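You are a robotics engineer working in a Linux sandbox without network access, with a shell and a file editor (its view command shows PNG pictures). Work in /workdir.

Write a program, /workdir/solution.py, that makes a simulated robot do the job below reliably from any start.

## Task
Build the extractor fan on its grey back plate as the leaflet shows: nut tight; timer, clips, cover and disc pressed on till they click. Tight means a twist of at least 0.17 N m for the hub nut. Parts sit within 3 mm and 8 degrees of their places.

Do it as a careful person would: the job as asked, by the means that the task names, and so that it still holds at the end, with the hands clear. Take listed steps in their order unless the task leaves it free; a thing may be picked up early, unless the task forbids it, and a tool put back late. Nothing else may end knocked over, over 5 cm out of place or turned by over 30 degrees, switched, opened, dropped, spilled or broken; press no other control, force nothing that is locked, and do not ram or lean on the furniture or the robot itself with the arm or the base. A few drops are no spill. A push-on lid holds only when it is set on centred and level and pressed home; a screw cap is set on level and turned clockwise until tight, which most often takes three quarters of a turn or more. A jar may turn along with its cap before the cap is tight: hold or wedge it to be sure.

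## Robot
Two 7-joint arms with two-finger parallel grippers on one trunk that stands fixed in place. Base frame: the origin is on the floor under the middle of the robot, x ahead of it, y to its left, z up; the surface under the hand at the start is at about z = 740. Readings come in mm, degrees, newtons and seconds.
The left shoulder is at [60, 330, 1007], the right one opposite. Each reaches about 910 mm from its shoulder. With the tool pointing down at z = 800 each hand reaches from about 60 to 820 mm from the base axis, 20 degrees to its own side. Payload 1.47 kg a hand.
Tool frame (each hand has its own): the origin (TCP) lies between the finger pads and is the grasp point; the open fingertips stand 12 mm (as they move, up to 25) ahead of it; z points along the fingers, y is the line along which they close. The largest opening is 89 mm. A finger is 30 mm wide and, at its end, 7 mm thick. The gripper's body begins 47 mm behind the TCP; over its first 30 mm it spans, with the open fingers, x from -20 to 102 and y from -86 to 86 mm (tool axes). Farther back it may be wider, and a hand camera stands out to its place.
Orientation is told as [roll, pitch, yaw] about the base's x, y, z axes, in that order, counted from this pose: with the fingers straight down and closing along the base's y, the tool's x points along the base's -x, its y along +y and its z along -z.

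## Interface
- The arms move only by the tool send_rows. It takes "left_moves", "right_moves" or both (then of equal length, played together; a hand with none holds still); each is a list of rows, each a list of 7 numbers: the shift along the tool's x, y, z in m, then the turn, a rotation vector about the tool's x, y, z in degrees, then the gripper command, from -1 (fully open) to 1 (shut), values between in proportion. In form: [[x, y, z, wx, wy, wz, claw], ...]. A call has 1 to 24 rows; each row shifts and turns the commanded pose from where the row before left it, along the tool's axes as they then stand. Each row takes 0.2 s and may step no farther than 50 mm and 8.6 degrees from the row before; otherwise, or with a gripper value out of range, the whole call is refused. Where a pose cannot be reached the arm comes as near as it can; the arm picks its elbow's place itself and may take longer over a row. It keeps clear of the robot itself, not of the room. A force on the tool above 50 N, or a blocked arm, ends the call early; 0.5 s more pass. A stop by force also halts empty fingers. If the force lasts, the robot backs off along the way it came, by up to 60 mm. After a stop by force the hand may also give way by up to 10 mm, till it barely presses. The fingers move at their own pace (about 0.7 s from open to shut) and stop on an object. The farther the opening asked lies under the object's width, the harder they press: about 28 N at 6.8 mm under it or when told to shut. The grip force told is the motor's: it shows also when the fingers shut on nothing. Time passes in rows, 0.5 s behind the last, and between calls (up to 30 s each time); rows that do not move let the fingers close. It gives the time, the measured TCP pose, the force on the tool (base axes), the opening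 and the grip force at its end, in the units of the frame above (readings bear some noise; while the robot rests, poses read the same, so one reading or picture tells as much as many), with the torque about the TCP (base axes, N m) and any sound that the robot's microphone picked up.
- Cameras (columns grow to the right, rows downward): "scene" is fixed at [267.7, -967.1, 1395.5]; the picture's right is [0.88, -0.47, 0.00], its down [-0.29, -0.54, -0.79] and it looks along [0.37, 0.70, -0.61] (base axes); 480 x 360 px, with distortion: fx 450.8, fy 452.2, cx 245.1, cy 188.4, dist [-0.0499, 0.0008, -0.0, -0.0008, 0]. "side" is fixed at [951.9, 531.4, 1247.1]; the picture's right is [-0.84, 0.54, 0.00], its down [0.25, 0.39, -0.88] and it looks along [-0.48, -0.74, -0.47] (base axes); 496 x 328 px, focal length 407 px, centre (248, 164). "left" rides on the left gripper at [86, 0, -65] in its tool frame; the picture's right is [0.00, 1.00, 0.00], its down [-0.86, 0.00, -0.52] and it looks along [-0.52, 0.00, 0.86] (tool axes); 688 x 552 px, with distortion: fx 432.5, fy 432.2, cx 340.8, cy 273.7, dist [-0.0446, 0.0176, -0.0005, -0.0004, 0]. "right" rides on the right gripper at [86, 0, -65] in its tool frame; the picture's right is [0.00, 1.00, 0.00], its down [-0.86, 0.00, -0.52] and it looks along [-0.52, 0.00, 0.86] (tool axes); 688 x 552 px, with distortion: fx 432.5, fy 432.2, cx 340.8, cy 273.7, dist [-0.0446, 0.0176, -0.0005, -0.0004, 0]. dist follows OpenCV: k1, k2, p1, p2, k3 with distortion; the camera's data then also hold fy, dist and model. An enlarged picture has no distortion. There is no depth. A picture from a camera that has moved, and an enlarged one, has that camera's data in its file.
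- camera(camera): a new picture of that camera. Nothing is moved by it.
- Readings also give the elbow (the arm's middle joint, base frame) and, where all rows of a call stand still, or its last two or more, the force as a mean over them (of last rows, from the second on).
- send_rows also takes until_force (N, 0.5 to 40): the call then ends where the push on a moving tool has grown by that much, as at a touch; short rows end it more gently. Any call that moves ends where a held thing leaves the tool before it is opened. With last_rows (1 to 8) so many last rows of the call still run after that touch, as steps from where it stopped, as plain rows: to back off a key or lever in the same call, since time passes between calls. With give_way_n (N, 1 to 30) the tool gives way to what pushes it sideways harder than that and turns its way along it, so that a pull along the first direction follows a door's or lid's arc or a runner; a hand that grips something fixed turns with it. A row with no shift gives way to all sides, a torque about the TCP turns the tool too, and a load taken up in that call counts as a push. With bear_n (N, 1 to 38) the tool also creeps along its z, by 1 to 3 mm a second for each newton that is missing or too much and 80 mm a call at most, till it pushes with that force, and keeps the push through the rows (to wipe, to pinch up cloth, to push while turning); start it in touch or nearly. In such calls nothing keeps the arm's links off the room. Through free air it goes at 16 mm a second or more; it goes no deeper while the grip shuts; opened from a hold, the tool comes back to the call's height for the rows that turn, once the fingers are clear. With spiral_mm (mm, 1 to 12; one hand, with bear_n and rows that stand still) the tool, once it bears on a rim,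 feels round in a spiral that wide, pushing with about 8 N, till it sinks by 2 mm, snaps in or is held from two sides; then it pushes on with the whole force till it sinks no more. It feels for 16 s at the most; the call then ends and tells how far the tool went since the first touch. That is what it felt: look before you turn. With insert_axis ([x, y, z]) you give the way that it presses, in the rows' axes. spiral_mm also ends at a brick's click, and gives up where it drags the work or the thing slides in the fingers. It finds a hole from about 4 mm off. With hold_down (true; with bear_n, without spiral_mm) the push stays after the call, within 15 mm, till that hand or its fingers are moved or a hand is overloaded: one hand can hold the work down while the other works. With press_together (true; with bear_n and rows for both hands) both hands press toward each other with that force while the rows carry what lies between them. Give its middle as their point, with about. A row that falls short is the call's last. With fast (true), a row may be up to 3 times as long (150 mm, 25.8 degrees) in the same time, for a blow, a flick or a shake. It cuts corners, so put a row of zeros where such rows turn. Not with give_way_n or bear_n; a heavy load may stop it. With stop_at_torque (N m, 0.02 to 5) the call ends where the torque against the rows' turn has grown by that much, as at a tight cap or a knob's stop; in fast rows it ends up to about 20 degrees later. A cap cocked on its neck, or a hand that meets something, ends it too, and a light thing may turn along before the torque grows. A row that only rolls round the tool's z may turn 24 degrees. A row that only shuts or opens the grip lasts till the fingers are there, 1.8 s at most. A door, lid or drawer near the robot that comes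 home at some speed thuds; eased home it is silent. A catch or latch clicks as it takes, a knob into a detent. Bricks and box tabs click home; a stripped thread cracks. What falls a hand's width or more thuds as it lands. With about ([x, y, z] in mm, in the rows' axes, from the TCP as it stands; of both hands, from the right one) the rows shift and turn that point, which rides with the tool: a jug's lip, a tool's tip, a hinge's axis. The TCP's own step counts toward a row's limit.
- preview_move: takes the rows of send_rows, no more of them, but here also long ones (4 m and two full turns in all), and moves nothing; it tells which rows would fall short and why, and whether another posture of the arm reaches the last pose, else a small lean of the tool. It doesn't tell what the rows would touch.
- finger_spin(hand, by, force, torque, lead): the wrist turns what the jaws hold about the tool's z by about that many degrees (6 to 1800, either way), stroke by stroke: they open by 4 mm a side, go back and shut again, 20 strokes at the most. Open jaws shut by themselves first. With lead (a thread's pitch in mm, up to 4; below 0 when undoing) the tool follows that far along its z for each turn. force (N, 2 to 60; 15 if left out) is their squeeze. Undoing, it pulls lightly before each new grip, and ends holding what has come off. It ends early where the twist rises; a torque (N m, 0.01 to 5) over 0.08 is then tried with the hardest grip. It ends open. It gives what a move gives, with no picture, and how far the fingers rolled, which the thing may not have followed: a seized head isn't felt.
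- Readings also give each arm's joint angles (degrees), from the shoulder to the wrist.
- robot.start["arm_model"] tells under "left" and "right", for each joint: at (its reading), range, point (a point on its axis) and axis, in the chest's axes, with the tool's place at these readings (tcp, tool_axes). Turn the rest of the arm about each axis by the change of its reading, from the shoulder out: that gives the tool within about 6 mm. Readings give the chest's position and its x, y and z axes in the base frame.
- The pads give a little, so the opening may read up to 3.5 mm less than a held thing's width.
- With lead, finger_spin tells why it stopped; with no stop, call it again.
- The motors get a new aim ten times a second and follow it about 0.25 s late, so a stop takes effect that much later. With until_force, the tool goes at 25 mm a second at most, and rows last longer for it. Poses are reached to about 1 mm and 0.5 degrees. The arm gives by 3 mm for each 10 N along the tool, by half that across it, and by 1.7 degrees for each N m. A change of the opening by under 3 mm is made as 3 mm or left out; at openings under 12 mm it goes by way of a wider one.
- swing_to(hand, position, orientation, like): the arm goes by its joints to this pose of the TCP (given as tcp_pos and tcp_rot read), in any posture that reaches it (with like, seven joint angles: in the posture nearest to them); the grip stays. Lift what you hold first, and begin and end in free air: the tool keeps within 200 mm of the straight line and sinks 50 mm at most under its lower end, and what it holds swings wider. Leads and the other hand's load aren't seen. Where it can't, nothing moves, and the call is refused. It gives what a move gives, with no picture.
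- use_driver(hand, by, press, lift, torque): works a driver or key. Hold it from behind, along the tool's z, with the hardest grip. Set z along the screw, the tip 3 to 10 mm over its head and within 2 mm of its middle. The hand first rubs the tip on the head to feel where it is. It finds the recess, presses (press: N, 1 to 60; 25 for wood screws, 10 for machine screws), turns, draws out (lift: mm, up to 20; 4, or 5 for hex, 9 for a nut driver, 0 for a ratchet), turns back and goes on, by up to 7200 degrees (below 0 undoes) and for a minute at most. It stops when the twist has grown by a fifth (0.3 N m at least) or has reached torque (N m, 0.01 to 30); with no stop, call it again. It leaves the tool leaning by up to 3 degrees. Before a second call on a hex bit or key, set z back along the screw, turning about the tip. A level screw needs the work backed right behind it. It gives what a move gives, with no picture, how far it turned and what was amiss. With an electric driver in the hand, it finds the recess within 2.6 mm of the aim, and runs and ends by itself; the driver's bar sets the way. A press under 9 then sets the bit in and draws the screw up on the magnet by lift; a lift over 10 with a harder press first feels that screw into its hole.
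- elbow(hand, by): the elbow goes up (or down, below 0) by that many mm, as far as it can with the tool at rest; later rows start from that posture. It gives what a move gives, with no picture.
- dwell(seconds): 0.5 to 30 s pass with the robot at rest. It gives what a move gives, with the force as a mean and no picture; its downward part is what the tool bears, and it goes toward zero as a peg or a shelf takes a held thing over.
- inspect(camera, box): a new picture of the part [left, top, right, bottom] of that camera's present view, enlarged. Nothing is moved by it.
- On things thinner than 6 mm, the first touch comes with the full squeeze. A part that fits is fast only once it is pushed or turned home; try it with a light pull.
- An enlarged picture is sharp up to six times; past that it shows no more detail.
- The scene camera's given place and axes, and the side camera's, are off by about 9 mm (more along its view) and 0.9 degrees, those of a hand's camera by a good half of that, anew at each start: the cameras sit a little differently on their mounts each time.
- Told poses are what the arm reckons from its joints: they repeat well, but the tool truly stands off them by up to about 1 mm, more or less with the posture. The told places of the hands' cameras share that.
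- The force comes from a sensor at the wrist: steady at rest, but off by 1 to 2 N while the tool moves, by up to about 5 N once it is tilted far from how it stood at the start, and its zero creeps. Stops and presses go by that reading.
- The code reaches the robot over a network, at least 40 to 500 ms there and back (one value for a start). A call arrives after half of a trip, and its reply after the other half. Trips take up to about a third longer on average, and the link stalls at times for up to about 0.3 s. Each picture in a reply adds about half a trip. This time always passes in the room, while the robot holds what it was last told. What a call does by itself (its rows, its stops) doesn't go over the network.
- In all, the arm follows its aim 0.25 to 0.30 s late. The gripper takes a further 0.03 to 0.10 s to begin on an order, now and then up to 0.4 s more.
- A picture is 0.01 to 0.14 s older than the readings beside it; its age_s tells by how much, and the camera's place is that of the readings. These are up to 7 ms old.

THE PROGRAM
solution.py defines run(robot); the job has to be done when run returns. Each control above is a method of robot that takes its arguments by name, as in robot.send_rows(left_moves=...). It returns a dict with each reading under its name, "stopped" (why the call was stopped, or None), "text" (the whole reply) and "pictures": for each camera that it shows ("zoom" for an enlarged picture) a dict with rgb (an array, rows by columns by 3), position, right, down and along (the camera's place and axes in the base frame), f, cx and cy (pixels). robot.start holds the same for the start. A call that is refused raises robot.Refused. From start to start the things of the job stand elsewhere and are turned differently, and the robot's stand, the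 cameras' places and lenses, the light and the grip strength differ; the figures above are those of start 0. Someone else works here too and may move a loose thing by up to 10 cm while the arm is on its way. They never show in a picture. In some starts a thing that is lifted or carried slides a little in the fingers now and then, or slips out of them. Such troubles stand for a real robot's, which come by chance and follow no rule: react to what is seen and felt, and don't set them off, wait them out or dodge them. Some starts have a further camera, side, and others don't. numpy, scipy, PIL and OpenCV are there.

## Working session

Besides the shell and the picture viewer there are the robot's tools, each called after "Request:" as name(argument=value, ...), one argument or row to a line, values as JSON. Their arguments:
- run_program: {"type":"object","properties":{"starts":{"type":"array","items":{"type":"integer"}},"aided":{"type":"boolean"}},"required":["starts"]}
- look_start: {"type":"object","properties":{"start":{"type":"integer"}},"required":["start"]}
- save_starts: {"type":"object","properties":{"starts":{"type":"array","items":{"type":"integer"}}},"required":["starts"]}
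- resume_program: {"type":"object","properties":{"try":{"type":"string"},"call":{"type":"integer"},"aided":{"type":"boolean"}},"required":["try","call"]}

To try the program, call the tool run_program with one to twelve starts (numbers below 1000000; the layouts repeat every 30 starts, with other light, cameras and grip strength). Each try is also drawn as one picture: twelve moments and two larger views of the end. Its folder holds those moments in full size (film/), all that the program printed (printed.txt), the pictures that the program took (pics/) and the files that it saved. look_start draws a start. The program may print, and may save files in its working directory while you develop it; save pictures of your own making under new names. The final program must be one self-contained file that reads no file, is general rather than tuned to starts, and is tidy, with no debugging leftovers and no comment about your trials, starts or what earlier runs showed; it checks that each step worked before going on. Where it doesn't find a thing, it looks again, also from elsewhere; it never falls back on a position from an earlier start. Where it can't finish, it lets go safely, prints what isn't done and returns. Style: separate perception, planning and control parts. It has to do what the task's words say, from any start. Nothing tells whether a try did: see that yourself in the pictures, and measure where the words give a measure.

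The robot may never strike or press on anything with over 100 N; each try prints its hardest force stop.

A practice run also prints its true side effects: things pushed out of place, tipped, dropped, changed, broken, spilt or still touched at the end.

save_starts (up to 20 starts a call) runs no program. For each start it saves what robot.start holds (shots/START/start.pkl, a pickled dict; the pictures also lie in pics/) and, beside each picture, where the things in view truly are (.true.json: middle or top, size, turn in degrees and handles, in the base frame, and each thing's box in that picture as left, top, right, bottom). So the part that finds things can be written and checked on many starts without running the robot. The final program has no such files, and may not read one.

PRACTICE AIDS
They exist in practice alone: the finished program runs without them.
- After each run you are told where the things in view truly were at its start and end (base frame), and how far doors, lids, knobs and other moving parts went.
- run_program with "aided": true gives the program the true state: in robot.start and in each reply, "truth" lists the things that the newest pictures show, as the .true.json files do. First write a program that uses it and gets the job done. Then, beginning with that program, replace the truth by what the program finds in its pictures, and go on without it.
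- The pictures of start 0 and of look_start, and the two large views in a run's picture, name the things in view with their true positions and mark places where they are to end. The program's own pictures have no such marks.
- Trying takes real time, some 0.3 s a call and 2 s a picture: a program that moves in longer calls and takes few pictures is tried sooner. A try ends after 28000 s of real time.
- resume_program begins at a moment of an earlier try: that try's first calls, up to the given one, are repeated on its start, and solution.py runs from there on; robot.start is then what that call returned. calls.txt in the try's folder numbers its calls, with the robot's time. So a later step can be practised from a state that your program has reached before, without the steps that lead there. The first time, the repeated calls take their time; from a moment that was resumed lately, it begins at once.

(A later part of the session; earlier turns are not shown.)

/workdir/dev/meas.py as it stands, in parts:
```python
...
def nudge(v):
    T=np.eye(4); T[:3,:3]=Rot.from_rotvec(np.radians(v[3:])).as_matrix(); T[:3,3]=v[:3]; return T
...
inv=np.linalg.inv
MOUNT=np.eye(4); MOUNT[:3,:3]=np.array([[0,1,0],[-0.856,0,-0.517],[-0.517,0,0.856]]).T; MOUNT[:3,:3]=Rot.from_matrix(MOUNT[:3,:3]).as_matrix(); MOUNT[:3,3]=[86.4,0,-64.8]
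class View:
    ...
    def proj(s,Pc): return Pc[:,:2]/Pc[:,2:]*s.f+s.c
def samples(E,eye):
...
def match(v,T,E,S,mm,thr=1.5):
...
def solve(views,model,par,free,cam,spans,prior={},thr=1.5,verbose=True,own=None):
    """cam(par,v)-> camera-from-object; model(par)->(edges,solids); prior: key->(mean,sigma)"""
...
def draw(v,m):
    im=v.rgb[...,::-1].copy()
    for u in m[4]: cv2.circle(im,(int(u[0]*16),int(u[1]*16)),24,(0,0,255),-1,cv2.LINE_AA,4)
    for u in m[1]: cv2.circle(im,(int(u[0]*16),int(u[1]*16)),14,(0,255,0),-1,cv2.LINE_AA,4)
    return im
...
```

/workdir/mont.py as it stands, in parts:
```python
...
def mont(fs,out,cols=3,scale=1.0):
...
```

```bash
cd /workdir; cat mont.py tr.py; cat dev/m2.py dev/m1.py; cat > /tmp/a.py <<'E'
import pickle,sys
sys.path.insert(0,'/workdir')
from mont import mont
o,t=pickle.load(open('/workdir/runs/012_start27/o.pkl','rb'))
print([(n,h) for n,h,_,_ in o])
mont([c['rgb'][...,::-1].copy() for n,h,r,c in o if n.startswith('survey')],'/workdir/pics/m.png',3,0.9)
ims=[]
for s in (3,6,10,27):
    o,t=pickle.load(open(f'/workdir/runs/012_start{s}/o.pkl','rb'))
    ims+=[c['rgb'][...,::-1].copy() for n,h,r,c in o if n in('fL','fR','fC') and h=='right']
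mont(ims,'/workdir/pics/m2.png',3,0.8)
for x in t: print(x)
E
python3 /tmp/a.py
```

```text
import sys,cv2,numpy as np
def mont(fs,out,cols=3,scale=1.0):
    ims=[cv2.imread(f) if isinstance(f,str) else f for f in fs]
    ims=[cv2.resize(i,None,fx=scale,fy=scale,interpolation=cv2.INTER_AREA if scale<1 else cv2.INTER_CUBIC) for i in ims]
    h=max(i.shape[0] for i in ims); w=max(i.shape[1] for i in ims)
    rows=(len(ims)+cols-1)//cols
    W=np.zeros((rows*h,cols*w,3),np.uint8)
    for k,i in enumerate(ims):
        W[(k//cols)*h:(k//cols)*h+i.shape[0],(k%cols)*w:(k%cols)*w+i.shape[1]]=i
        if isinstance(fs[k],str): cv2.putText(W,fs[k].split('/')[-1][:-4],((k%cols)*w+3,(k//cols)*h+14),0,0.5,(0,255,255),1)
    cv2.imwrite(out,W)
if __name__=='__main__':
    mont(sys.argv[3:],'/workdir/pics/m.png',int(sys.argv[1]),float(sys.argv[2]))
import json,glob,pickle,numpy as np
def truth(i):
    T=[]
    for f in sorted(glob.glob(f'/workdir/shots/{i}/pics/*.true.json')):
        for t in json.load(open(f))['things']:
            if not any(u['name']==t['name'] and u['centre']==t['centre'] for u in T): T.append(t)
    return T
if __name__=='__main__':
    A={}
    for i in range(30):
        d=pickle.load(open(f'shots/{i}/start.pkl','rb'))
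        T=truth(i)
        print(i,len(T),d['left_tcp_pos'],d['right_tcp_pos'],d['right_tcp_rot'],d['chest position'],list(d['pictures']), [ (t['centre'],t['yaw']) for t in T if t['name'] in('fan back plate','grille cover')])
        for t in T: A.setdefault(t['name'],[]).append(t['centre']+t['size']+[t['tilt']]+t['foot_top_z'])
    for k,v in A.items():
        v=np.array(v); print(k,len(v),v.min(0),v.max(0))
    print(set(k for i in range(30) for t in truth(i) for k in t))
from m1 import *
import m1
base='X Y Z A c0 c1 c2 c3 c4 c5'.split()
noise=[k for k in par if k[0]=='n']; prior={k:(0,(0.3 if k[2] in'012' else 0.06)) for k in noise}
par.update(X=490.7,Y=-230.7,Z=740,A=94,c0=-3,c1=-3.2,c2=-7,c3=-.6,c4=-.45,c5=.2,sx=-62,sy=0,cx=68,cy=50,tx=70,ty=-45,pr=40,cri=12.2,sa=4,sb=16,pR=3,sz=11,sri=24.3,cz=18,cro=15,sr2=23.5,sz2=10,cr2=11.3,cz2=17,srf=23.4,pt=1.75)
def model(p):
    E,S=m1.model(p)
    E+=[('c',p['sx'],p['sy'],p['sr2'],p['sz2']),('c',p['cx'],p['cy'],p['cr2'],p['cz2'])]
    S[0]=('r',p['sx'],p['sy'],p['sr2'],p['sro'],4,p['sz2']); S[1]=('r',p['cx'],p['cy'],p['cr2'],p['cro'],4,p['cz2'])
    S+=[('r',p['sx'],p['sy'],p['sri'],p['sro'],4,p['sz']),('r',p['cx'],p['cy'],p['cri'],p['cro'],4,p['cz'])]
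    return E,S
own=lambda v:v.name[-1]
if __name__=='__main__':
    geo='sx sy sro sri sz sr2 sz2 cx cy cro cri cz cr2 cz2 ty sa sb stz pr pR pt'.split()
    solve(V,model,par,base+noise,cam,[2,1.5,1,1],prior,own=own); rep(par,base)
    M=solve(V,model,par,base+geo+noise,cam,[1,1,0.7,0.5,0.4,.3],prior,own=own)
    rep(par,base+geo); print(np.array([par[k] for k in noise]).reshape(-1,6))
    pickle.dump(par,open('plate2.par','wb'))
from meas import *
import sys; sys.path.insert(0,'..'); from mont import mont
D=pickle.load(open('../runs/010_start0/o.pkl','rb'))
V=[View(c,n) for n,h,r,c in D if n[:3] in('sea','cup','fra','pin','all')]
V+=[View(c['pictures']['zoom'],'far'+'abcdefghij'[k]) for k,(r,c) in enumerate(pickle.load(open('../runs/006_start0/plate.pkl','rb')))]
V+=[View(c,n+'k') for n,h,r,c in D if n=='own']
par=dict(X=491,Y=-231,Z=738.5,A=94,c0=-4.3,c1=-3.8,c2=1.8,c3=-.6,c4=-.5,c5=.06,
 sx=-62,sy=0,sro=27,sri=24.6,sz=10,srf=23.8,fz=4,sfz=4.3,
 cx=66,cy=50,cro=15,cri=12.2,cz=16,
 tx=68,ty=-44,ta=19.5,tb=25.5,tz=14,tia=17,tib=23,sa=4,sb=16,stz=4.3,
 pr=38.5,pR=2.7,pt=1.7,pz=30,
 a=100,b=85,ra=96,rb=81,rz=14,ia=93,ib=78)
def model(p):
    g=lambda s:[p[k] for k in s.split()]
    E=[('c',*g('sx sy sro sz')),('c',*g('sx sy sri sz')),('c',*g('cx cy cro cz')),('c',*g('cx cy cri cz')),('w',*g('cx cy cro fz cz'))]
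    E+=rect(*g('tx ty sa sb stz'))
    S=[('r',*g('sx sy srf sro fz sz')),('r',p['cx'],p['cy'],11.3,p['cro'],4,p['cz'])]+walls(*g('tx ty ta tb'),2.5,4,p['tz'])+walls(0,0,p['ra'],p['rb'],3,4,p['rz'])+[('b',-100,100,-85,85,0,4)]
    for a in np.radians([0,120,240]):
        x,y=p['pr']*np.cos(a),p['pr']*np.sin(a)
        E+=[('w',x,y,p['pR'],5,26),('c',x,y,p['pt'],p['pz'])]; S+=[('r',x,y,0,p['pR'],4,27.5)]
    return E,S
for k in '01234567abcdefghijk':
    for j in range(6): par[f'n{k}{j}']=0
def cam(p,v): return inv(v.told@nudge([p[f'n{v.name[-1]}{j}'] for j in range(6)])@nudge([p[f'c{j}'] for j in range(6)]))@nudge([p['X'],p['Y'],p['Z'],0,0,p['A']])
if __name__=='__main__':
    base='X Y Z A c0 c1 c2 c3 c4 c5'.split()
    noise=[k for k in par if k[0]=='n']; prior={k:(0,1.5/(0.3 if k[2] in'012' else 0.06)) for k in noise}
    solve(V,model,par,base,cam,[3,2])
    geo='sx sy sro sri sz cx cy cro cri cz tx ty sa sb stz pr pR pt'.split()
    solve(V,model,par,base+geo,cam,[2,1.5,1])
    print({k:round(float(par[k]),2) for k in base+geo})
    M=solve(V,model,par,base+geo+noise,cam,[0.8,0.5],prior)
    print({k:round(float(par[k]),2) for k in base+geo}); print(np.array([par[k] for k in noise]).reshape(-1,6).std(0))
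    pickle.dump(par,open('plate.par','wb'))
    mont([draw(v,m) for v,m in zip(V,M) if v.name in('seat1','cup4','frame6','pinz1','frame3','seat3')],'../pics/m.png',3,0.9)
[('survey0', 'left'), ('survey1', 'left'), ('survey2', 'left'), ('survey3', 'left'), ('fall', 'left'), ('fL', 'left'), ('fR', 'left'), ('fC', 'left'), ('survey0', 'right'), ('survey1', 'right'), ('survey2', 'right'), ('survey3', 'right'), ('fall', 'right'), ('fL', 'right'), ('fR', 'right'), ('fC', 'right'), ('plate0', 'right'), ('plate1', 'right'), ('plate2', 'right'), ('plate4', 'right'), ('plate5', 'right')]
{'name': 'fan back plate', 'centre': [634.0, -164.0, 755.0], 'size': [200.0, 170.0, 30.0], 'yaw': -91.0, 'tilt': 0, 'foot_top_z': [740.0, 770.0]}
{'name': 'motor mount', 'centre': [737.0, 68.0, 745.0], 'size': [16.0, 16.0, 11.0], 'yaw': 7.0, 'tilt': 0, 'foot_top_z': [740.0, 751.0]}
{'name': 'motor mount', 'centre': [752.0, -95.0, 745.0], 'size': [16.0, 16.0, 11.0], 'yaw': 73.0, 'tilt': 0, 'foot_top_z': [740.0, 751.0]}
{'name': 'motor mount', 'centre': [480.0, -285.0, 745.0], 'size': [16.0, 16.0, 11.0], 'yaw': 57.0, 'tilt': 0, 'foot_top_z': [740.0, 751.0]}
{'name': 'fan motor', 'centre': [472.0, -69.0, 773.0], 'size': [77.0, 86.0, 66.0], 'yaw': -59.0, 'tilt': 0, 'foot_top_z': [740.0, 806.0]}
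{'name': 'impeller', 'centre': [627.0, 329.0, 753.0], 'size': [98.0, 99.0, 27.0], 'yaw': 7.0, 'tilt': 0, 'foot_top_z': [740.0, 767.0]}
{'name': 'draught shutter', 'centre': [461.0, 270.0, 750.0], 'size': [46.0, 46.0, 20.0], 'yaw': 144.0, 'tilt': 0, 'foot_top_z': [740.0, 760.0]}
{'name': 'capacitor', 'centre': [683.0, 131.0, 760.0], 'size': [22.0, 21.0, 40.0], 'yaw': -154.0, 'tilt': 0, 'foot_top_z': [740.0, 780.0]}
{'name': 'push clip', 'centre': [815.0, 24.0, 747.0], 'size': [15.0, 15.0, 14.0], 'yaw': 18.0, 'tilt': 0, 'foot_top_z': [740.0, 754.0]}
{'name': 'push clip', 'centre': [711.0, -12.0, 747.0], 'size': [15.0, 15.0, 14.0], 'yaw': 109.0, 'tilt': 0, 'foot_top_z': [740.0, 754.0]}
{'name': 'push clip', 'centre': [515.0, 179.0, 747.0], 'size': [15.0, 15.0, 14.0], 'yaw': -164.0, 'tilt': 0, 'foot_top_z': [740.0, 754.0]}
{'name': 'hub nut', 'centre': [513.0, 56.0, 746.0], 'size': [25.0, 24.0, 12.0], 'yaw': -142.0, 'tilt': 0, 'foot_top_z': [740.0, 752.0]}
{'name': 'timer module', 'centre': [626.0, 30.0, 752.0], 'size': [32.0, 44.0, 24.0], 'yaw': -32.0, 'tilt': 0, 'foot_top_z': [740.0, 764.0]}
{'name': 'grille cover', 'centre': [685.0, -460.0, 791.0], 'size': [200.0, 170.0, 102.0], 'yaw': -164.0, 'tilt': 0, 'foot_top_z': [740.0, 842.0]}
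{'name': 'trim disc', 'centre': [779.0, -293.0, 749.0], 'size': [56.0, 56.0, 18.0], 'yaw': 27.0, 'tilt': 0, 'foot_top_z': [740.0, 758.0]}
```

View /workdir/pics/m.png

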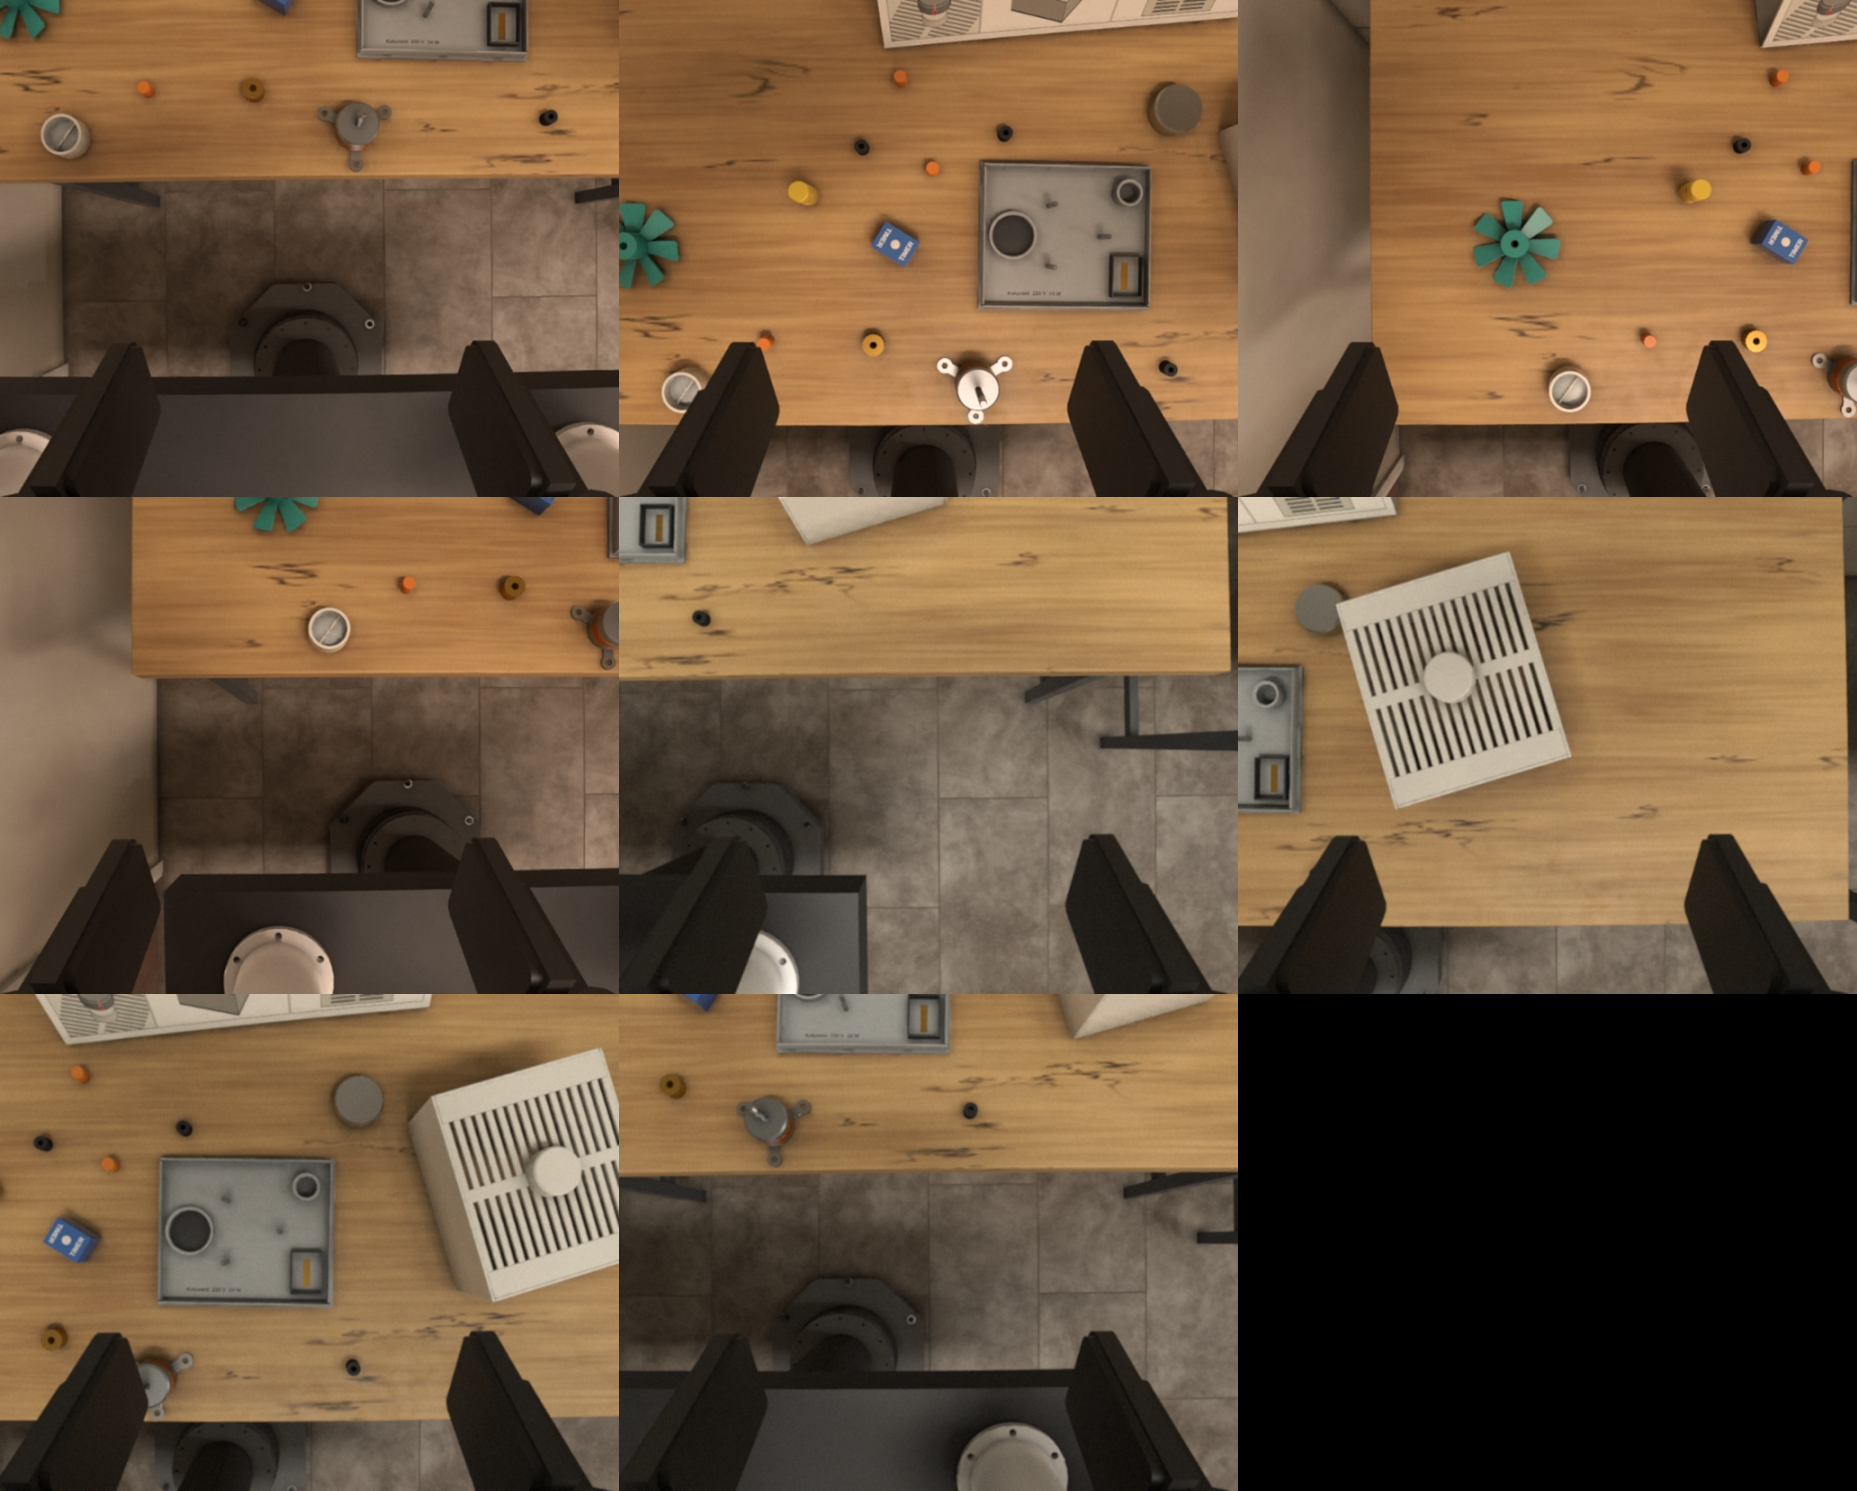

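View /workdir/pics/m2.png

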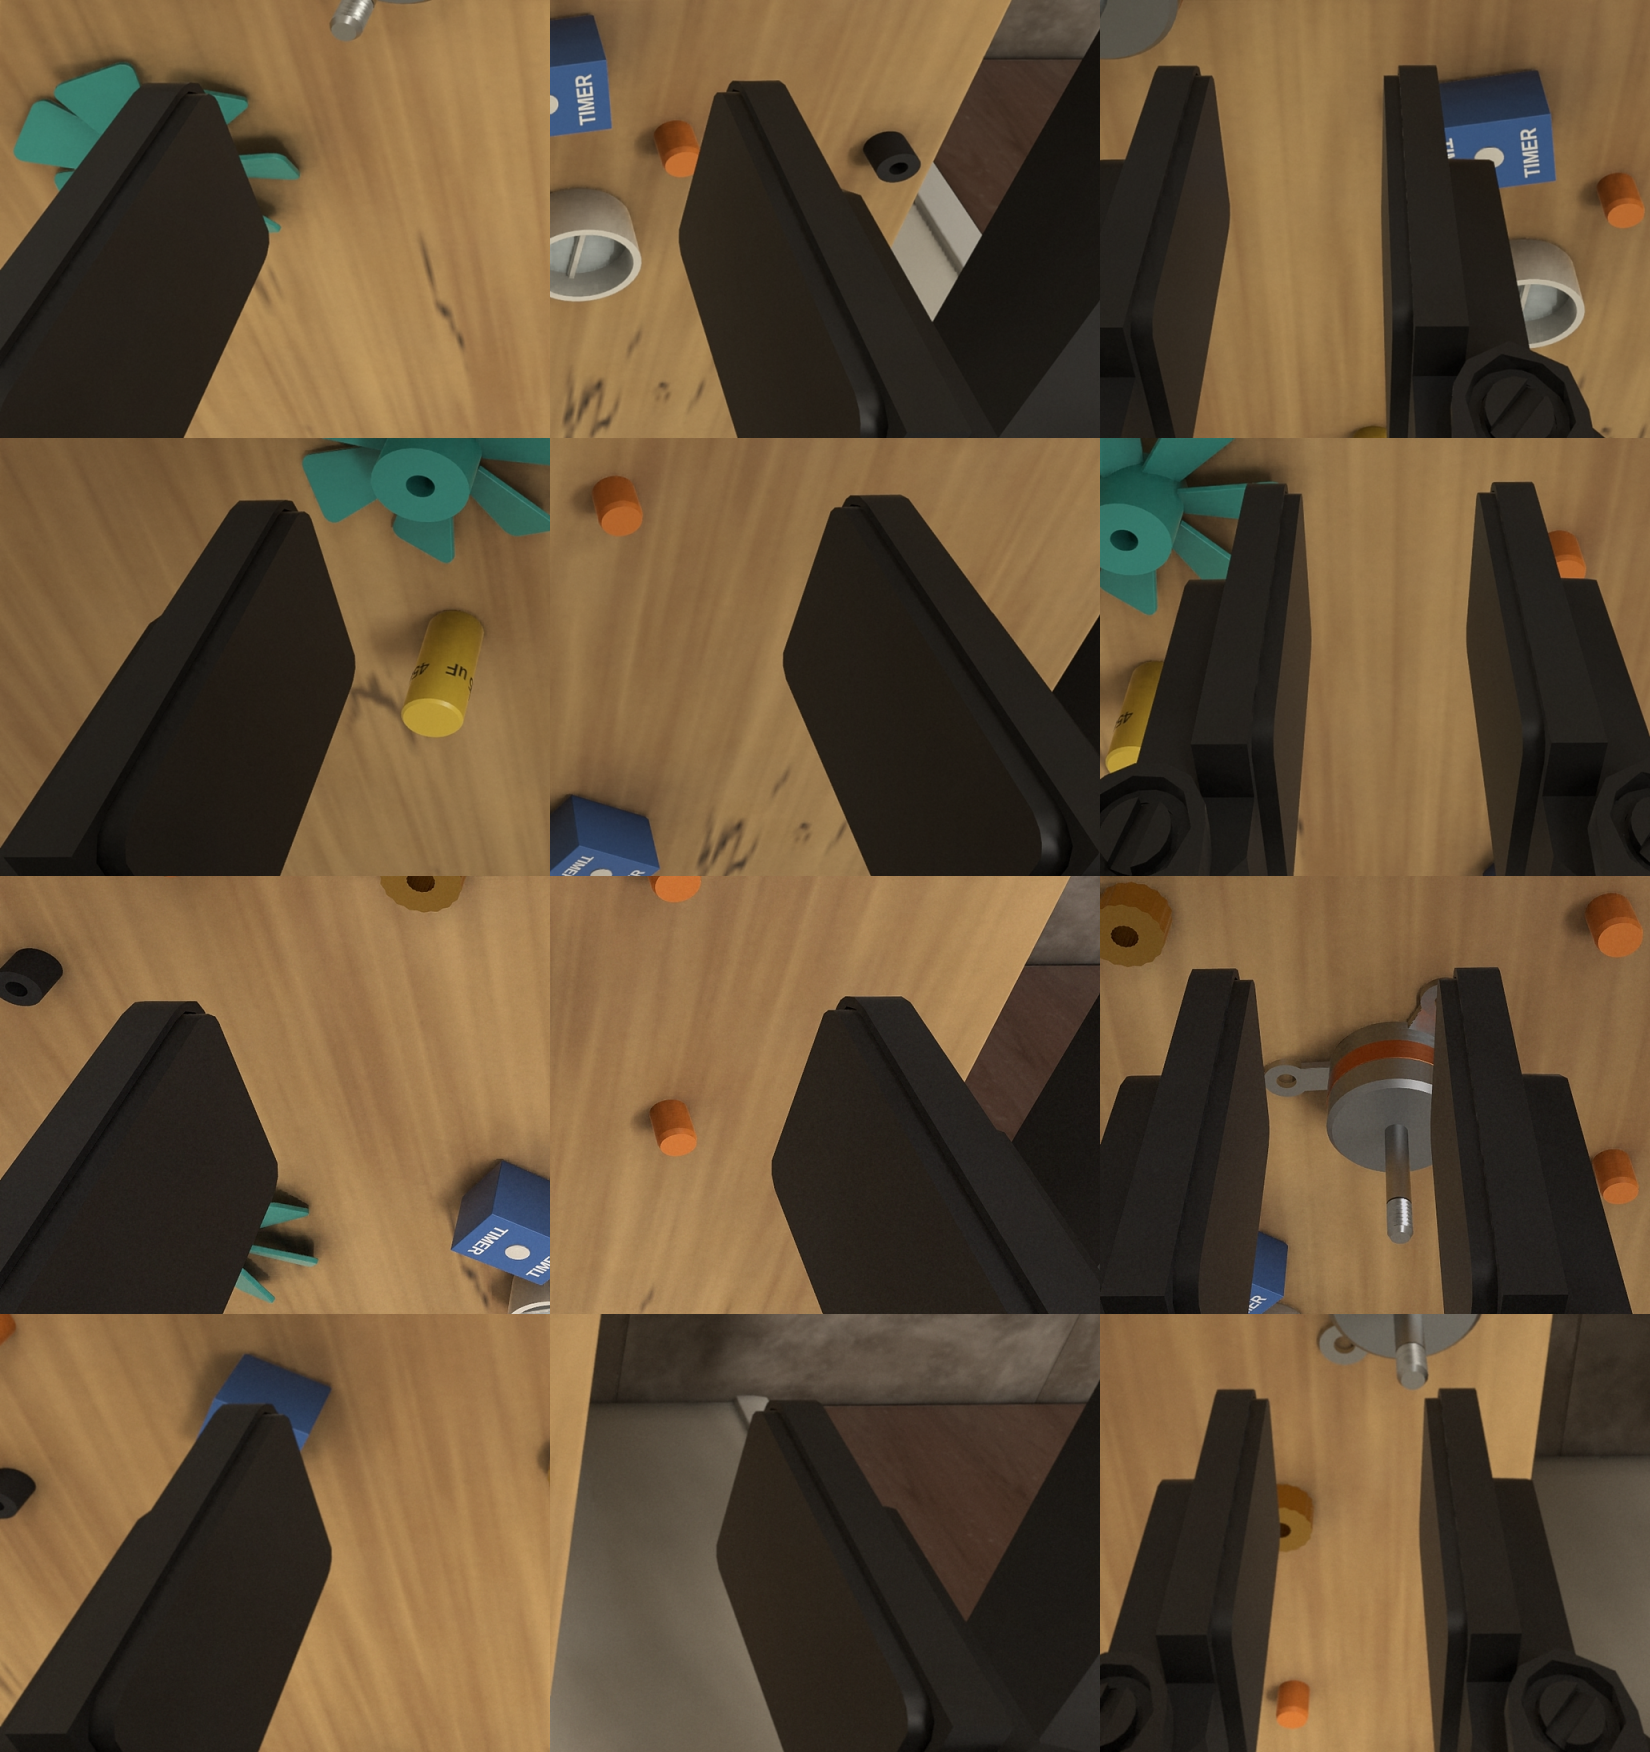

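```bash
cd /workdir/dev; cat > /tmp/a.py <<'E'
import sys,glob; sys.path.insert(0,'/workdir/dev')
from meas import *
R0=np.diag([-1.,1,-1])
for f in sorted(glob.glob('/workdir/runs/01[12]_*/o.pkl')):
    o,t=pickle.load(open(f,'rb'))
    for hand in('left','right'):
        A=[]
        for n,h,r,c in o:
            if h!=hand or n in('fL','fR','fC') or n.startswith('plate'): continue
            T=np.eye(4); T[:3,:3]=Rot.from_euler('xyz',r[h+'_tcp_rot'],degrees=True).as_matrix()@R0; T[:3,3]=r[h+'_tcp_pos']
            C=np.eye(4); C[:3,:3]=np.array([c['right'],c['down'],c['along']]).T; C[:3,3]=c['position']
            M=inv(T)@C; A.append(np.r_[M[:3,3],Rot.from_matrix(MOUNT[:3,:3].T@M[:3,:3]).as_rotvec(degrees=True)])
        A=np.array(A); print(f[14:25],hand,A.mean(0),A.std(0),[r[h+'_finger_gap'] for n,h,r,c in o if h==hand and n in('fall','fC')])
print({k:v for k,v in o[0][3].items() if k!='rgb'}); print({k:v for k,v in o[5][3].items() if k!='rgb'}); print(o[0][2]['text'])
E
python3 /tmp/a.py; ls /workdir/runs/010_start0 /workdir/runs/010_start0/pics | head -70; cd /workdir; python3 mont.py 3 0.85 runs/010_start0/g*.png
```

```text
011_start0/ left [ 86.52  -0.32 -65.72  -0.06   0.02   0.  ] [0.22 0.17 0.18 0.03 0.04 0.04] [88.8, 17.6]
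011_start0/ right [ 86.     0.45 -64.11  -0.02   0.03   0.02] [0.29 0.19 0.16 0.05 0.01 0.01] [88.8, 17.6]
011_start1/ left [ 86.34   0.32 -65.56  -0.04   0.02  -0.08] [0.2  0.28 0.08 0.03 0.02 0.03] [88.8, 17.6]
011_start1/ right [ 86.27  -0.03 -64.06  -0.04   0.05  -0.05] [0.07 0.25 0.16 0.02 0.04 0.03] [88.8, 17.6]
012_start10 left [ 86.41  -0.14 -65.48   0.03   0.05  -0.06] [0.09 0.15 0.13 0.03 0.04 0.02] [88.8, 22.1]
012_start10 right [ 86.33   0.26 -64.18   0.01   0.03  -0.07] [0.23 0.25 0.08 0.02 0.02 0.02] [88.8, 22.1]
012_start12 left [ 86.95   0.18 -65.38  -0.01   0.08   0.01] [0.32 0.07 0.15 0.03 0.03 0.04] [88.9, 22.0]
012_start12 right [ 85.94  -0.25 -64.21   0.03   0.05   0.02] [0.13 0.21 0.21 0.02 0.04 0.01] [88.9, 22.7]
012_start18 left [ 86.7   -0.43 -65.52   0.    -0.03  -0.02] [0.04 0.14 0.14 0.05 0.01 0.02] [88.8, 21.6]
012_start18 right [ 85.93   0.33 -64.27  -0.03  -0.05  -0.01] [0.55 0.11 0.21 0.05 0.03 0.04] [88.8, 22.0]
012_start27 left [ 86.89   0.22 -65.28  -0.02  -0.03  -0.03] [0.36 0.11 0.16 0.04 0.03 0.03] [88.7, 22.3]
012_start27 right [ 85.86  -0.27 -64.19  -0.03  -0.    -0.03] [0.2  0.18 0.15 0.03 0.03 0.03] [88.7, 22.0]
012_start28 left [ 86.59  -0.14 -65.4    0.02   0.02   0.04] [0.11 0.14 0.09 0.04 0.02 0.03] [88.9, 22.0]
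012_start28 right [ 86.02   0.17 -64.29   0.03   0.05   0.02] [0.34 0.2  0.13 0.03 0.04 0.05] [88.9, 22.8]
012_start3/ left [ 86.48   0.16 -65.36  -0.    -0.06   0.01] [0.24 0.21 0.07 0.06 0.04 0.03] [88.8, 21.6]
012_start3/ right [ 86.43  -0.08 -64.09  -0.05  -0.07   0.  ] [0.16 0.15 0.19 0.03 0.04 0.02] [88.8, 22.8]
012_start6/ left [ 86.88   0.26 -65.46   0.05  -0.02   0.07] [0.46 0.1  0.16 0.02 0.02 0.04] [88.8, 22.1]
012_start6/ right [ 85.96  -0.4  -64.02   0.02  -0.01   0.06] [0.08 0.29 0.13 0.02 0.01 0.01] [88.8, 22.8]
{'position': array([ 331. ,   -0.4, 1185.7]), 'right': array([-0.01, -1.  ,  0.  ]), 'down': array([-1.  ,  0.01,  0.  ]), 'along': array([-0., -0., -1.]), 'f': 432.5, 'cx': 340.8, 'cy': 273.7, 'fy': 432.2, 'dist': array([-0.04,  0.02, -0.  , -0.  ,  0.  ]), 'model': 'radial', 'age_s': 0.05}
{'position': array([480.2, 286.1, 965.4]), 'right': array([ 1., -0.,  0.]), 'down': array([-0.  , -0.85,  0.52]), 'along': array([ 0.  , -0.52, -0.85]), 'f': 1029.1, 'cx': 837.9, 'cy': -134.4, 'age_s': 0.034}
time: 9.3
left_tcp_pos: [290.3, -0.1, 1084.8]
left_tcp_rot: [0.2, 31.0, 179.9]
left_force: [0.2, 0.1, 0.0]
left_mean force: [0.19, 0.17, 0.07]
left_wrist_torque: [-0.02, 0.03, -0.01]
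left_finger_gap: 88.8
left_grip_force: 0.2
left_joint angles: [44.2, -28.4, 20.6, 130.4, -20.0, 63.1, 70.5]
left_elbow: [-22.0, 384.1, 1288.0]
right_tcp_pos: [349.9, -419.8, 1080.0]
right_tcp_rot: [0.1, -0.1, -179.8]
right_force: [0.3, 0.2, 0.0]
right_mean force: [0.31, 0.1, -0.02]
right_wrist_torque: [-0.03, 0.06, 0.01]
right_finger_gap: 88.8
right_grip_force: 0.1
right_joint angles: [-16.1, -34.0, -0.7, 128.9, -0.5, 85.1, -16.8]
right_elbow: [-56.0, -296.9, 1279.0]
chest position: [-0.0, -0.1, 1007.1]
chest axes: [[1.0, 0.0, 0.0], [0.0, 1.0, 0.0], [0.0, 0.0, 1.0]]
/workdir/runs/010_start0:
all0.png
all1.png
all2.png
all3.png
all4.png
all5.png
all6.png
all7.png
calls.txt
cup0.png
cup1.png
cup2.png
cup3.png
cup4.png
cup5.png
cup6.png
cup7.png
film
film.png
frame0.png
frame1.png
frame2.png
frame3.png
frame4.png
frame5.png
frame6.png
frame7.png
g0.png
g0z.png
g1.png
g1z.png
g2.png
g2z.png
o.pkl
own.png
own2.png
pics
pin0.png
pin1.png
pin2.png
pin3.png
pin4.png
pin5.png
pin6.png
pin7.png
pinz1.png
pinz4.png
printed.txt
seat0.png
seat1.png
seat2.png
seat3.png
seat4.png
seat5.png
seat6.png
seat7.png
solution.py

/workdir/runs/010_start0/pics:
000_left.json
000_left.png
000_right.json
000_right.png
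000_scene.json
000_scene.png
000_side.json
000_side.png
004_right.json
004_right.png
```

View /workdir/pics/m.png

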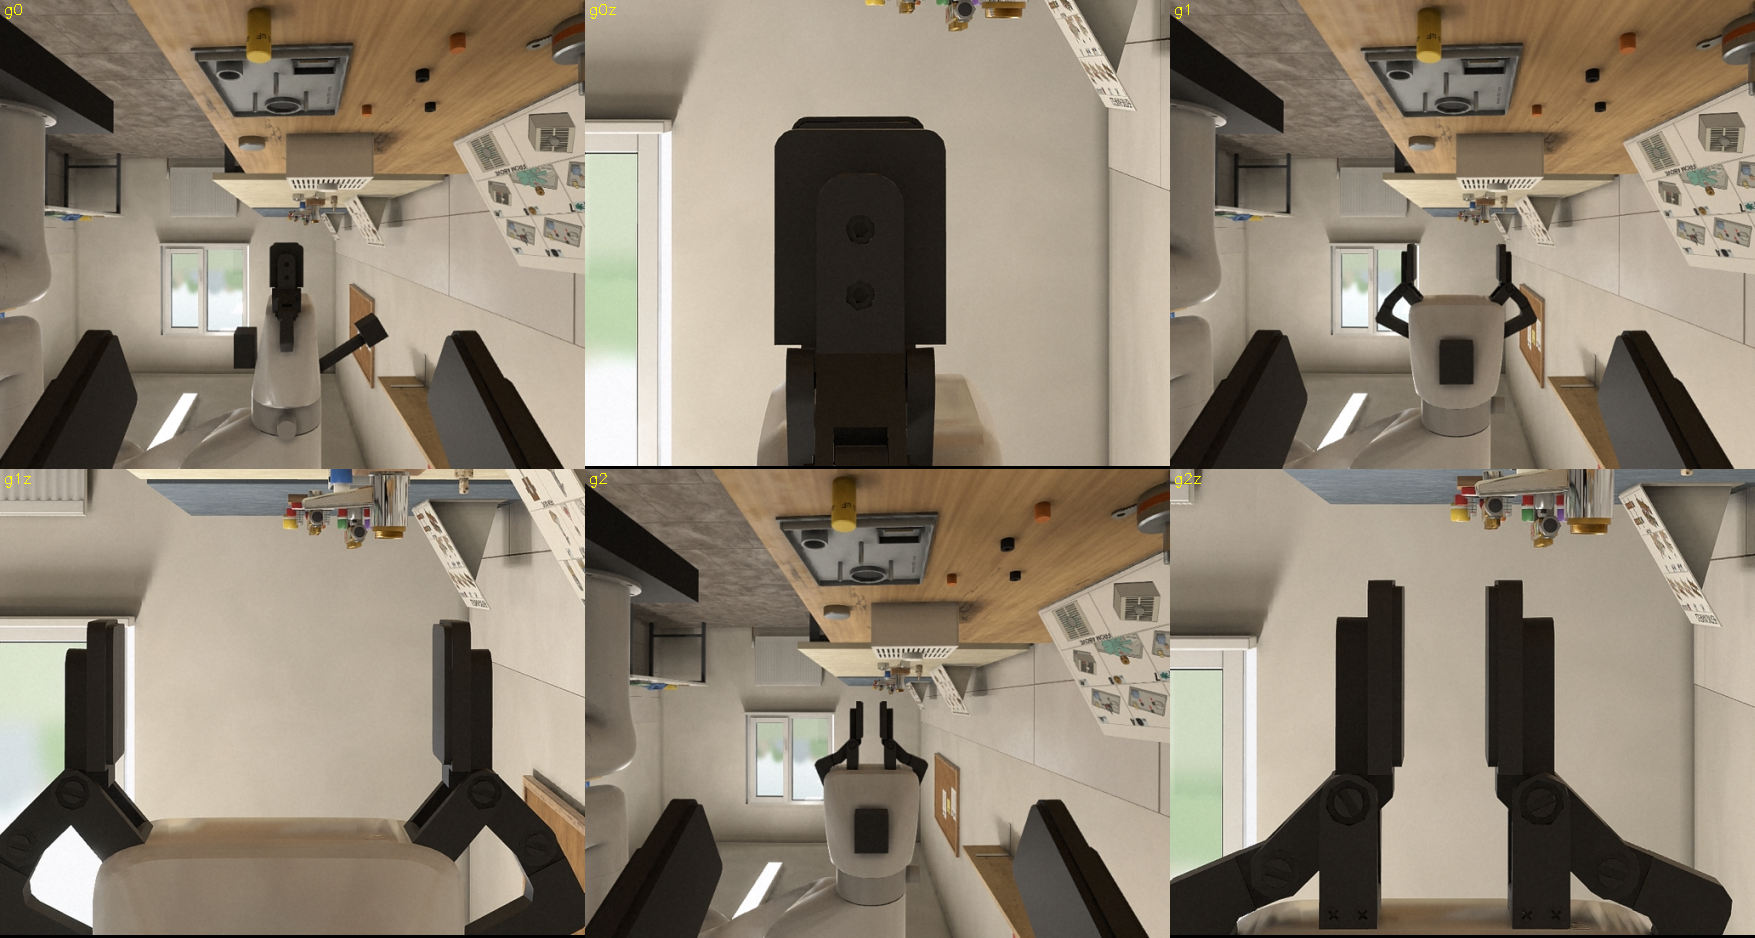

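```bash
cd /workdir/dev; cat > c1.py <<'E'
# reference mounts (tool <- camera) from the plate seen from many sides
import glob,sys
from meas import *
import pickle
src=open('m1.py').read(); i=src.index('def model'); j=src.index('for k in \'0123')
ns={}; exec('from meas import *\n'+src[i:j],ns); m1model=ns['model']
P=pickle.load(open('plate2.par','rb')); P={k:v for k,v in P.items() if k[0]!='n'}
P.update(sx=-62,sy=0,cx=68,cy=50,tx=70,ty=-45,pr=40,ta=19,tb=25,tz=12,ra=96.5,rb=81.5,rz=13)
def model(p):
    E,S=m1model(p)
    E+=[('c',p['sx'],p['sy'],p['sr2'],p['sz2']),('c',p['cx'],p['cy'],p['cr2'],p['cz2'])]
    S[0]=('r',p['sx'],p['sy'],p['sr2'],p['sro'],4,p['sz2']); S[1]=('r',p['cx'],p['cy'],p['cr2'],p['cro'],4,p['cz2'])
    S+=[('r',p['sx'],p['sy'],p['sri'],p['sro'],4,p['sz']),('r',p['cx'],p['cy'],p['cri'],p['cro'],4,p['cz'])]
    return E,S
R0=np.diag([-1.,1,-1])
def tool(r,h):
    T=np.eye(4); T[:3,:3]=Rot.from_euler('xyz',r[h+'_tcp_rot'],degrees=True).as_matrix()@R0; T[:3,3]=r[h+'_tcp_pos']; return T
def cam(p,v): return inv(v.tool@nudge([p.get(f'n{v.name[-1]}{j}',0) for j in range(6)])@MOUNT@nudge([p[f'c{j}'] for j in range(6)]))@nudge([p['X'],p['Y'],p['Z'],0,0,p['A']])
FILES=sorted(glob.glob('/workdir/runs/01[12]_*/o.pkl'))
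def load(f,test):
    o,t=pickle.load(open(f,'rb')); V=[]
    for n,h,r,c in o:
        if test(n,h): v=View(c,n); v.tool=tool(r,h); v.gap=r[h+'_finger_gap']; v.hand=h; V.append(v)
    return V,t
if __name__=='__main__':
  out={}
  for f in FILES:
    V,t=load(f,lambda n,h:n.startswith('plate')); t=[x for x in t if x['name']=='fan back plate'][0]
    par=dict(P,X=t['centre'][0],Y=t['centre'][1],Z=740,A=t['yaw'],**{f'c{j}':0 for j in range(6)})
    C=[f'c{j}' for j in range(6)]; base='X Y Z A'.split()+C
    prior={k:(0,4 if k[1] in'012' else .5) for k in C}; prior.update({k:(par[k],0.5) for k in'XYZA'})
    solve(V,model,par,base,cam,[12,10,8,6,5,4,3,2,2],prior,verbose=False,thr=3)
    noise=[f'n{v.name[-1]}{j}' for v in V for j in range(6)]; par.update({k:0 for k in noise})
    prior.update({k:(0,.3 if k[2] in'012' else .06) for k in noise}); prior.update({k:(par[k],5) for k in'XYZA'})
    M=solve(V,model,par,base+noise,cam,[1.5,1,.7],prior,own=lambda v:v.name[-1],verbose=False)
    print(f[14:25],len(V),[len(m[0]) for m in M],np.array([par[k] for k in base]),t['centre'],t['yaw'],np.array([par[k] for k in noise]).reshape(-1,6).std(0))
    out[f]=[par[k] for k in C]
  pickle.dump(out,open('mounts.pkl','wb'))
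E
time python3 c1.py
```

```text
011_start0/ 6 [490, 441, 503, 526, 429, 489] [ 490.99 -230.62  740.83   93.98   -3.54   -2.55   -7.29   -0.44   -0.55    0.27] [491.0, -231.0, 755.0] 94.0 [0.09 0.16 0.1  0.04 0.03 0.03]
011_start1/ 6 [483, 448, 515, 527, 440, 490] [ 358.49 -197.    739.96    6.07   -3.11   -0.17   -2.24    0.09    0.04   -0.38] [358.0, -197.0, 755.0] 6.0 [0.07 0.07 0.06 0.03 0.03 0.04]
012_start10 6 [504, 470, 513, 520, 456, 519] [ 368.58 -174.53  740.15  179.04    3.15   -1.47   18.05   -0.12   -0.24    0.39] [368.0, -175.0, 755.0] 179.0 [0.09 0.09 0.06 0.04 0.04 0.02]
012_start12 6 [496, 438, 513, 531, 434, 484] [ 526.17 -235.85  740.06   40.62    1.99   -1.42    6.7    -0.33    0.54   -0.29] [526.0, -236.0, 755.0] 41.0 [0.02 0.09 0.16 0.02 0.03 0.02]
012_start18 6 [506, 460, 497, 526, 451, 493] [ 576.94 -185.61  739.41  153.06   -4.05   -4.68   -9.07    0.63   -0.63    0.41] [577.0, -185.0, 755.0] 153.0 [0.05 0.06 0.12 0.04 0.03 0.02]
012_start27 5 [495, 441, 507, 410, 487] [ 633.72 -163.22  740.14  -91.33    4.18   -0.6     0.83    0.53   -0.23    0.51] [634.0, -164.0, 755.0] -91.0 [0.03 0.07 0.18 0.02 0.04 0.03]
012_start28 6 [479, 419, 503, 508, 402, 459] [ 468.13 -346.33  740.57  -68.08   -0.38   -0.37    6.85   -0.09   -0.16   -0.29] [468.0, -346.0, 755.0] -68.0 [0.11 0.12 0.1  0.03 0.03 0.02]
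012_start3/ 6 [503, 441, 509, 512, 435, 495] [ 566.52 -260.07  740.41    9.56    8.68   -0.35    5.39   -0.41    0.38    0.09] [567.0, -260.0, 755.0] 10.0 [0.04 0.12 0.09 0.03 0.03 0.04]
012_start6/ 6 [498, 454, 514, 506, 448, 487] [ 450.35 -246.25  740.2   -89.36   -1.61    3.54    8.17   -0.03   -0.48    0.43] [451.0, -246.0, 755.0] -89.0 [0.03 0.06 0.07 0.03 0.05 0.03]
real	0m8.394s
user	0m10.474s
sys	0m0.171s
```

```bash
cd /workdir/dev; cat > c2.py <<'E'
from c1 import *
sys.path.insert(0,'..'); from mont import mont
Mo=pickle.load(open('mounts.pkl','rb'))
par=dict(zo=11.2,zc=24.3,yp=0,ypc=0,xp=14,xf=15,t=7.3,ct=-0.4,cx=13.6,xb=7.5,tb=13,gap=88.8)
def fmodel(p,closed,gap):
    E=[];S=[]; z=p['zc' if closed else 'zo']; g=gap/2+p['ypc' if closed else 'yp']
    for s in(-1,1):
        E+=[('l',(-10,s*g,z),(9,s*g,z)),('l',(-p['xp'],s*g,z-6),(-p['xp'],s*g,z-32)),('l',(p['xf'],s*(g+p['t']),z-4),(p['xf'],s*(g+p['t']),z-(30 if closed else 16))),
            ('l',(p['cx'],s*(g+2.5),z+p['ct']),(p['cx'],s*(g+6),z+p['ct']))]
    return E,S
VV=[]
for i,f in enumerate(FILES):
    V,t=load(f,lambda n,h:h=='right' and n in('fL','fR','fC'))
    for v in V: v.i=i
    VV+=V
    for j in range(6): par[f'm{i}{j}']=Mo[f][j]
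def fcam(p,v): return inv(MOUNT@nudge([p[f'm{v.i}{j}'] for j in range(6)]))
def fsolve(views,par,free,spans,prior,thr=4):
    for mm in spans:
        R=[];J=[];MM=[]
        for v in views:
            mod=lambda p:fmodel(p,v.name=='fC',v.gap if v.name=='fC' else 88.8)
            T=fcam(par,v); E,S=mod(par); m=match(v,T,E,S,mm,thr); MM.append(m); idx,q,n,I,_=m
            if not len(idx): continue
            P0=samples(E,None)[0][idx]; Z=ap(T,P0)[:,2]/v.f
            f=lambda T,P:((v.proj(ap(T,P))-q)*n).sum(1)*Z
            r=f(T,P0); j=np.zeros((len(r),len(free)))
            for i,k in enumerate(free):
                if k[0]=='m' and int(k[1:-1])!=v.i: continue
                p2=dict(par,**{k:par[k]+.01}); j[:,i]=(f(fcam(p2,v),samples(mod(p2)[0],None)[0][idx])-r)/.01
            R.append(r);J.append(j)
        R=np.concatenate(R); J=np.vstack(J); x=np.array([par[k] for k in free],float)
        mu=np.array([prior.get(k,(x[i],))[0] for i,k in enumerate(free)]); W=np.array([1/prior[k][1]**2 if k in prior else 0.5 for k in free])
        d=np.zeros(len(free)); sc=max(0.05,mm/4)
        for it in range(10):
            w=1/(1+((R+J@d)/sc)**2)/0.15**2
            d=-np.linalg.solve(J.T@(J*w[:,None])+np.diag(W),J.T@(w*R)+W*(x-mu))
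        par.update(zip(free,map(float,x+d))); print(mm,len(R),np.median(abs(R+J@d)).round(3),end='; ')
    return MM
geo='zo zc yp ypc xp xf t ct'.split()
if __name__=='__main__':
    M=fsolve(VV,par,geo,[2,1.5,1,1],{}); rep(par,geo)
    ms=[k for k in par if k[0]=='m']; prior={k:(par[k],.25 if k[2] in'012' else .05) for k in ms}
    M=fsolve(VV,par,geo+ms,[1,.6,.4,.3],prior); rep(par,geo)
    print(np.array([par[k]-prior[k][0] for k in ms]).reshape(-1,6))
    mont([draw(v,m) for v,m in zip(VV,M)][9:15],'../pics/m.png',3,0.8)
    p2=dict(par); fsolve([v for v in VV],p2,ms,[.4,.3,.3],{k:(0,6 if k[2] in'012' else .45) for k in ms}); print(); print(np.array([p2[k]-prior[k][0] for k in ms]).reshape(-1,6))
    p2=dict(par); fsolve([v for v in VV if v.name!='fC'],p2,ms,[.4,.3,.3],{k:(0,6 if k[2] in'012' else .45) for k in ms}); print(); print(np.array([p2[k]-prior[k][0] for k in ms]).reshape(-1,6))
E
time python3 c2.py
```

```text
2 2745 0.146; 1.5 2731 0.144; 1 2728 0.144; 1 2728 0.144; 
zo=10.76 zc=24.02 yp=0.11 ypc=0.07 xp=14.89 xf=15.78 t=6.97 ct=1.05
1 2728 0.026; 0.6 2735 0.023; 0.4 2734 0.022; 0.3 2729 0.021; 
zo=11.07 zc=24.31 yp=0.33 ypc=0.11 xp=15.42 xf=15.37 t=7.01 ct=0.68
[[-0.19 -0.1   0.07  0.01 -0.01 -0.08]
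 [-0.15  0.11 -0.12 -0.03 -0.03 -0.03]
 [-0.04  0.2  -0.03 -0.   -0.02 -0.05]
 [-0.01  0.11 -0.   -0.01 -0.02 -0.04]
 [ 0.05  0.34 -0.61 -0.03 -0.01 -0.04]
 [-0.53  0.   -0.2  -0.01 -0.04 -0.14]
 [ 0.23 -0.35  0.54  0.04  0.02  0.21]
 [-0.   -0.04  0.26  0.01 -0.01 -0.04]
 [-0.3  -0.1   0.2   0.01 -0.01 -0.  ]]
0.4 2730 0.021; 0.3 2728 0.019; 0.3 2725 0.019; 
[[-0.54 -0.05  0.08  0.03  0.12 -0.14]
 [-0.07 -0.09 -0.05 -0.13 -0.07 -0.03]
 [-0.04  0.42 -0.13  0.15 -0.03 -0.07]
 [ 0.41  0.2  -0.04  0.05 -0.21  0.01]
 [ 0.07  0.44 -0.66  0.02 -0.02 -0.05]
 [-1.19 -0.11 -0.2  -0.06  0.23 -0.25]
 [ 0.59 -0.22  0.49  0.12 -0.13  0.31]
 [ 0.08  0.01  0.25  0.04 -0.06 -0.04]
 [-0.38 -0.13  0.21 -0.01  0.03 -0.02]]
0.4 1345 0.011; 0.3 1343 0.01; 0.3 1343 0.01; 
[[-0.47  0.21 -0.01  0.17  0.1  -0.13]
 [ 0.01  0.13 -0.17 -0.01 -0.1  -0.02]
 [-0.06  0.24  0.    0.01 -0.02 -0.08]
 [ 0.59  0.42 -0.16  0.19 -0.29  0.03]
 [ 0.08 -0.03 -0.44 -0.24 -0.03 -0.04]
 [-1.08 -0.18 -0.13 -0.11  0.19 -0.23]
 [ 0.74 -0.12  0.48  0.18 -0.19  0.33]
 [ 0.45  0.26  0.17  0.19 -0.22  0.01]
 [-0.45 -0.09  0.17  0.02  0.05 -0.03]]
real	0m1.541s
user	0m2.208s
sys	0m0.170s
```

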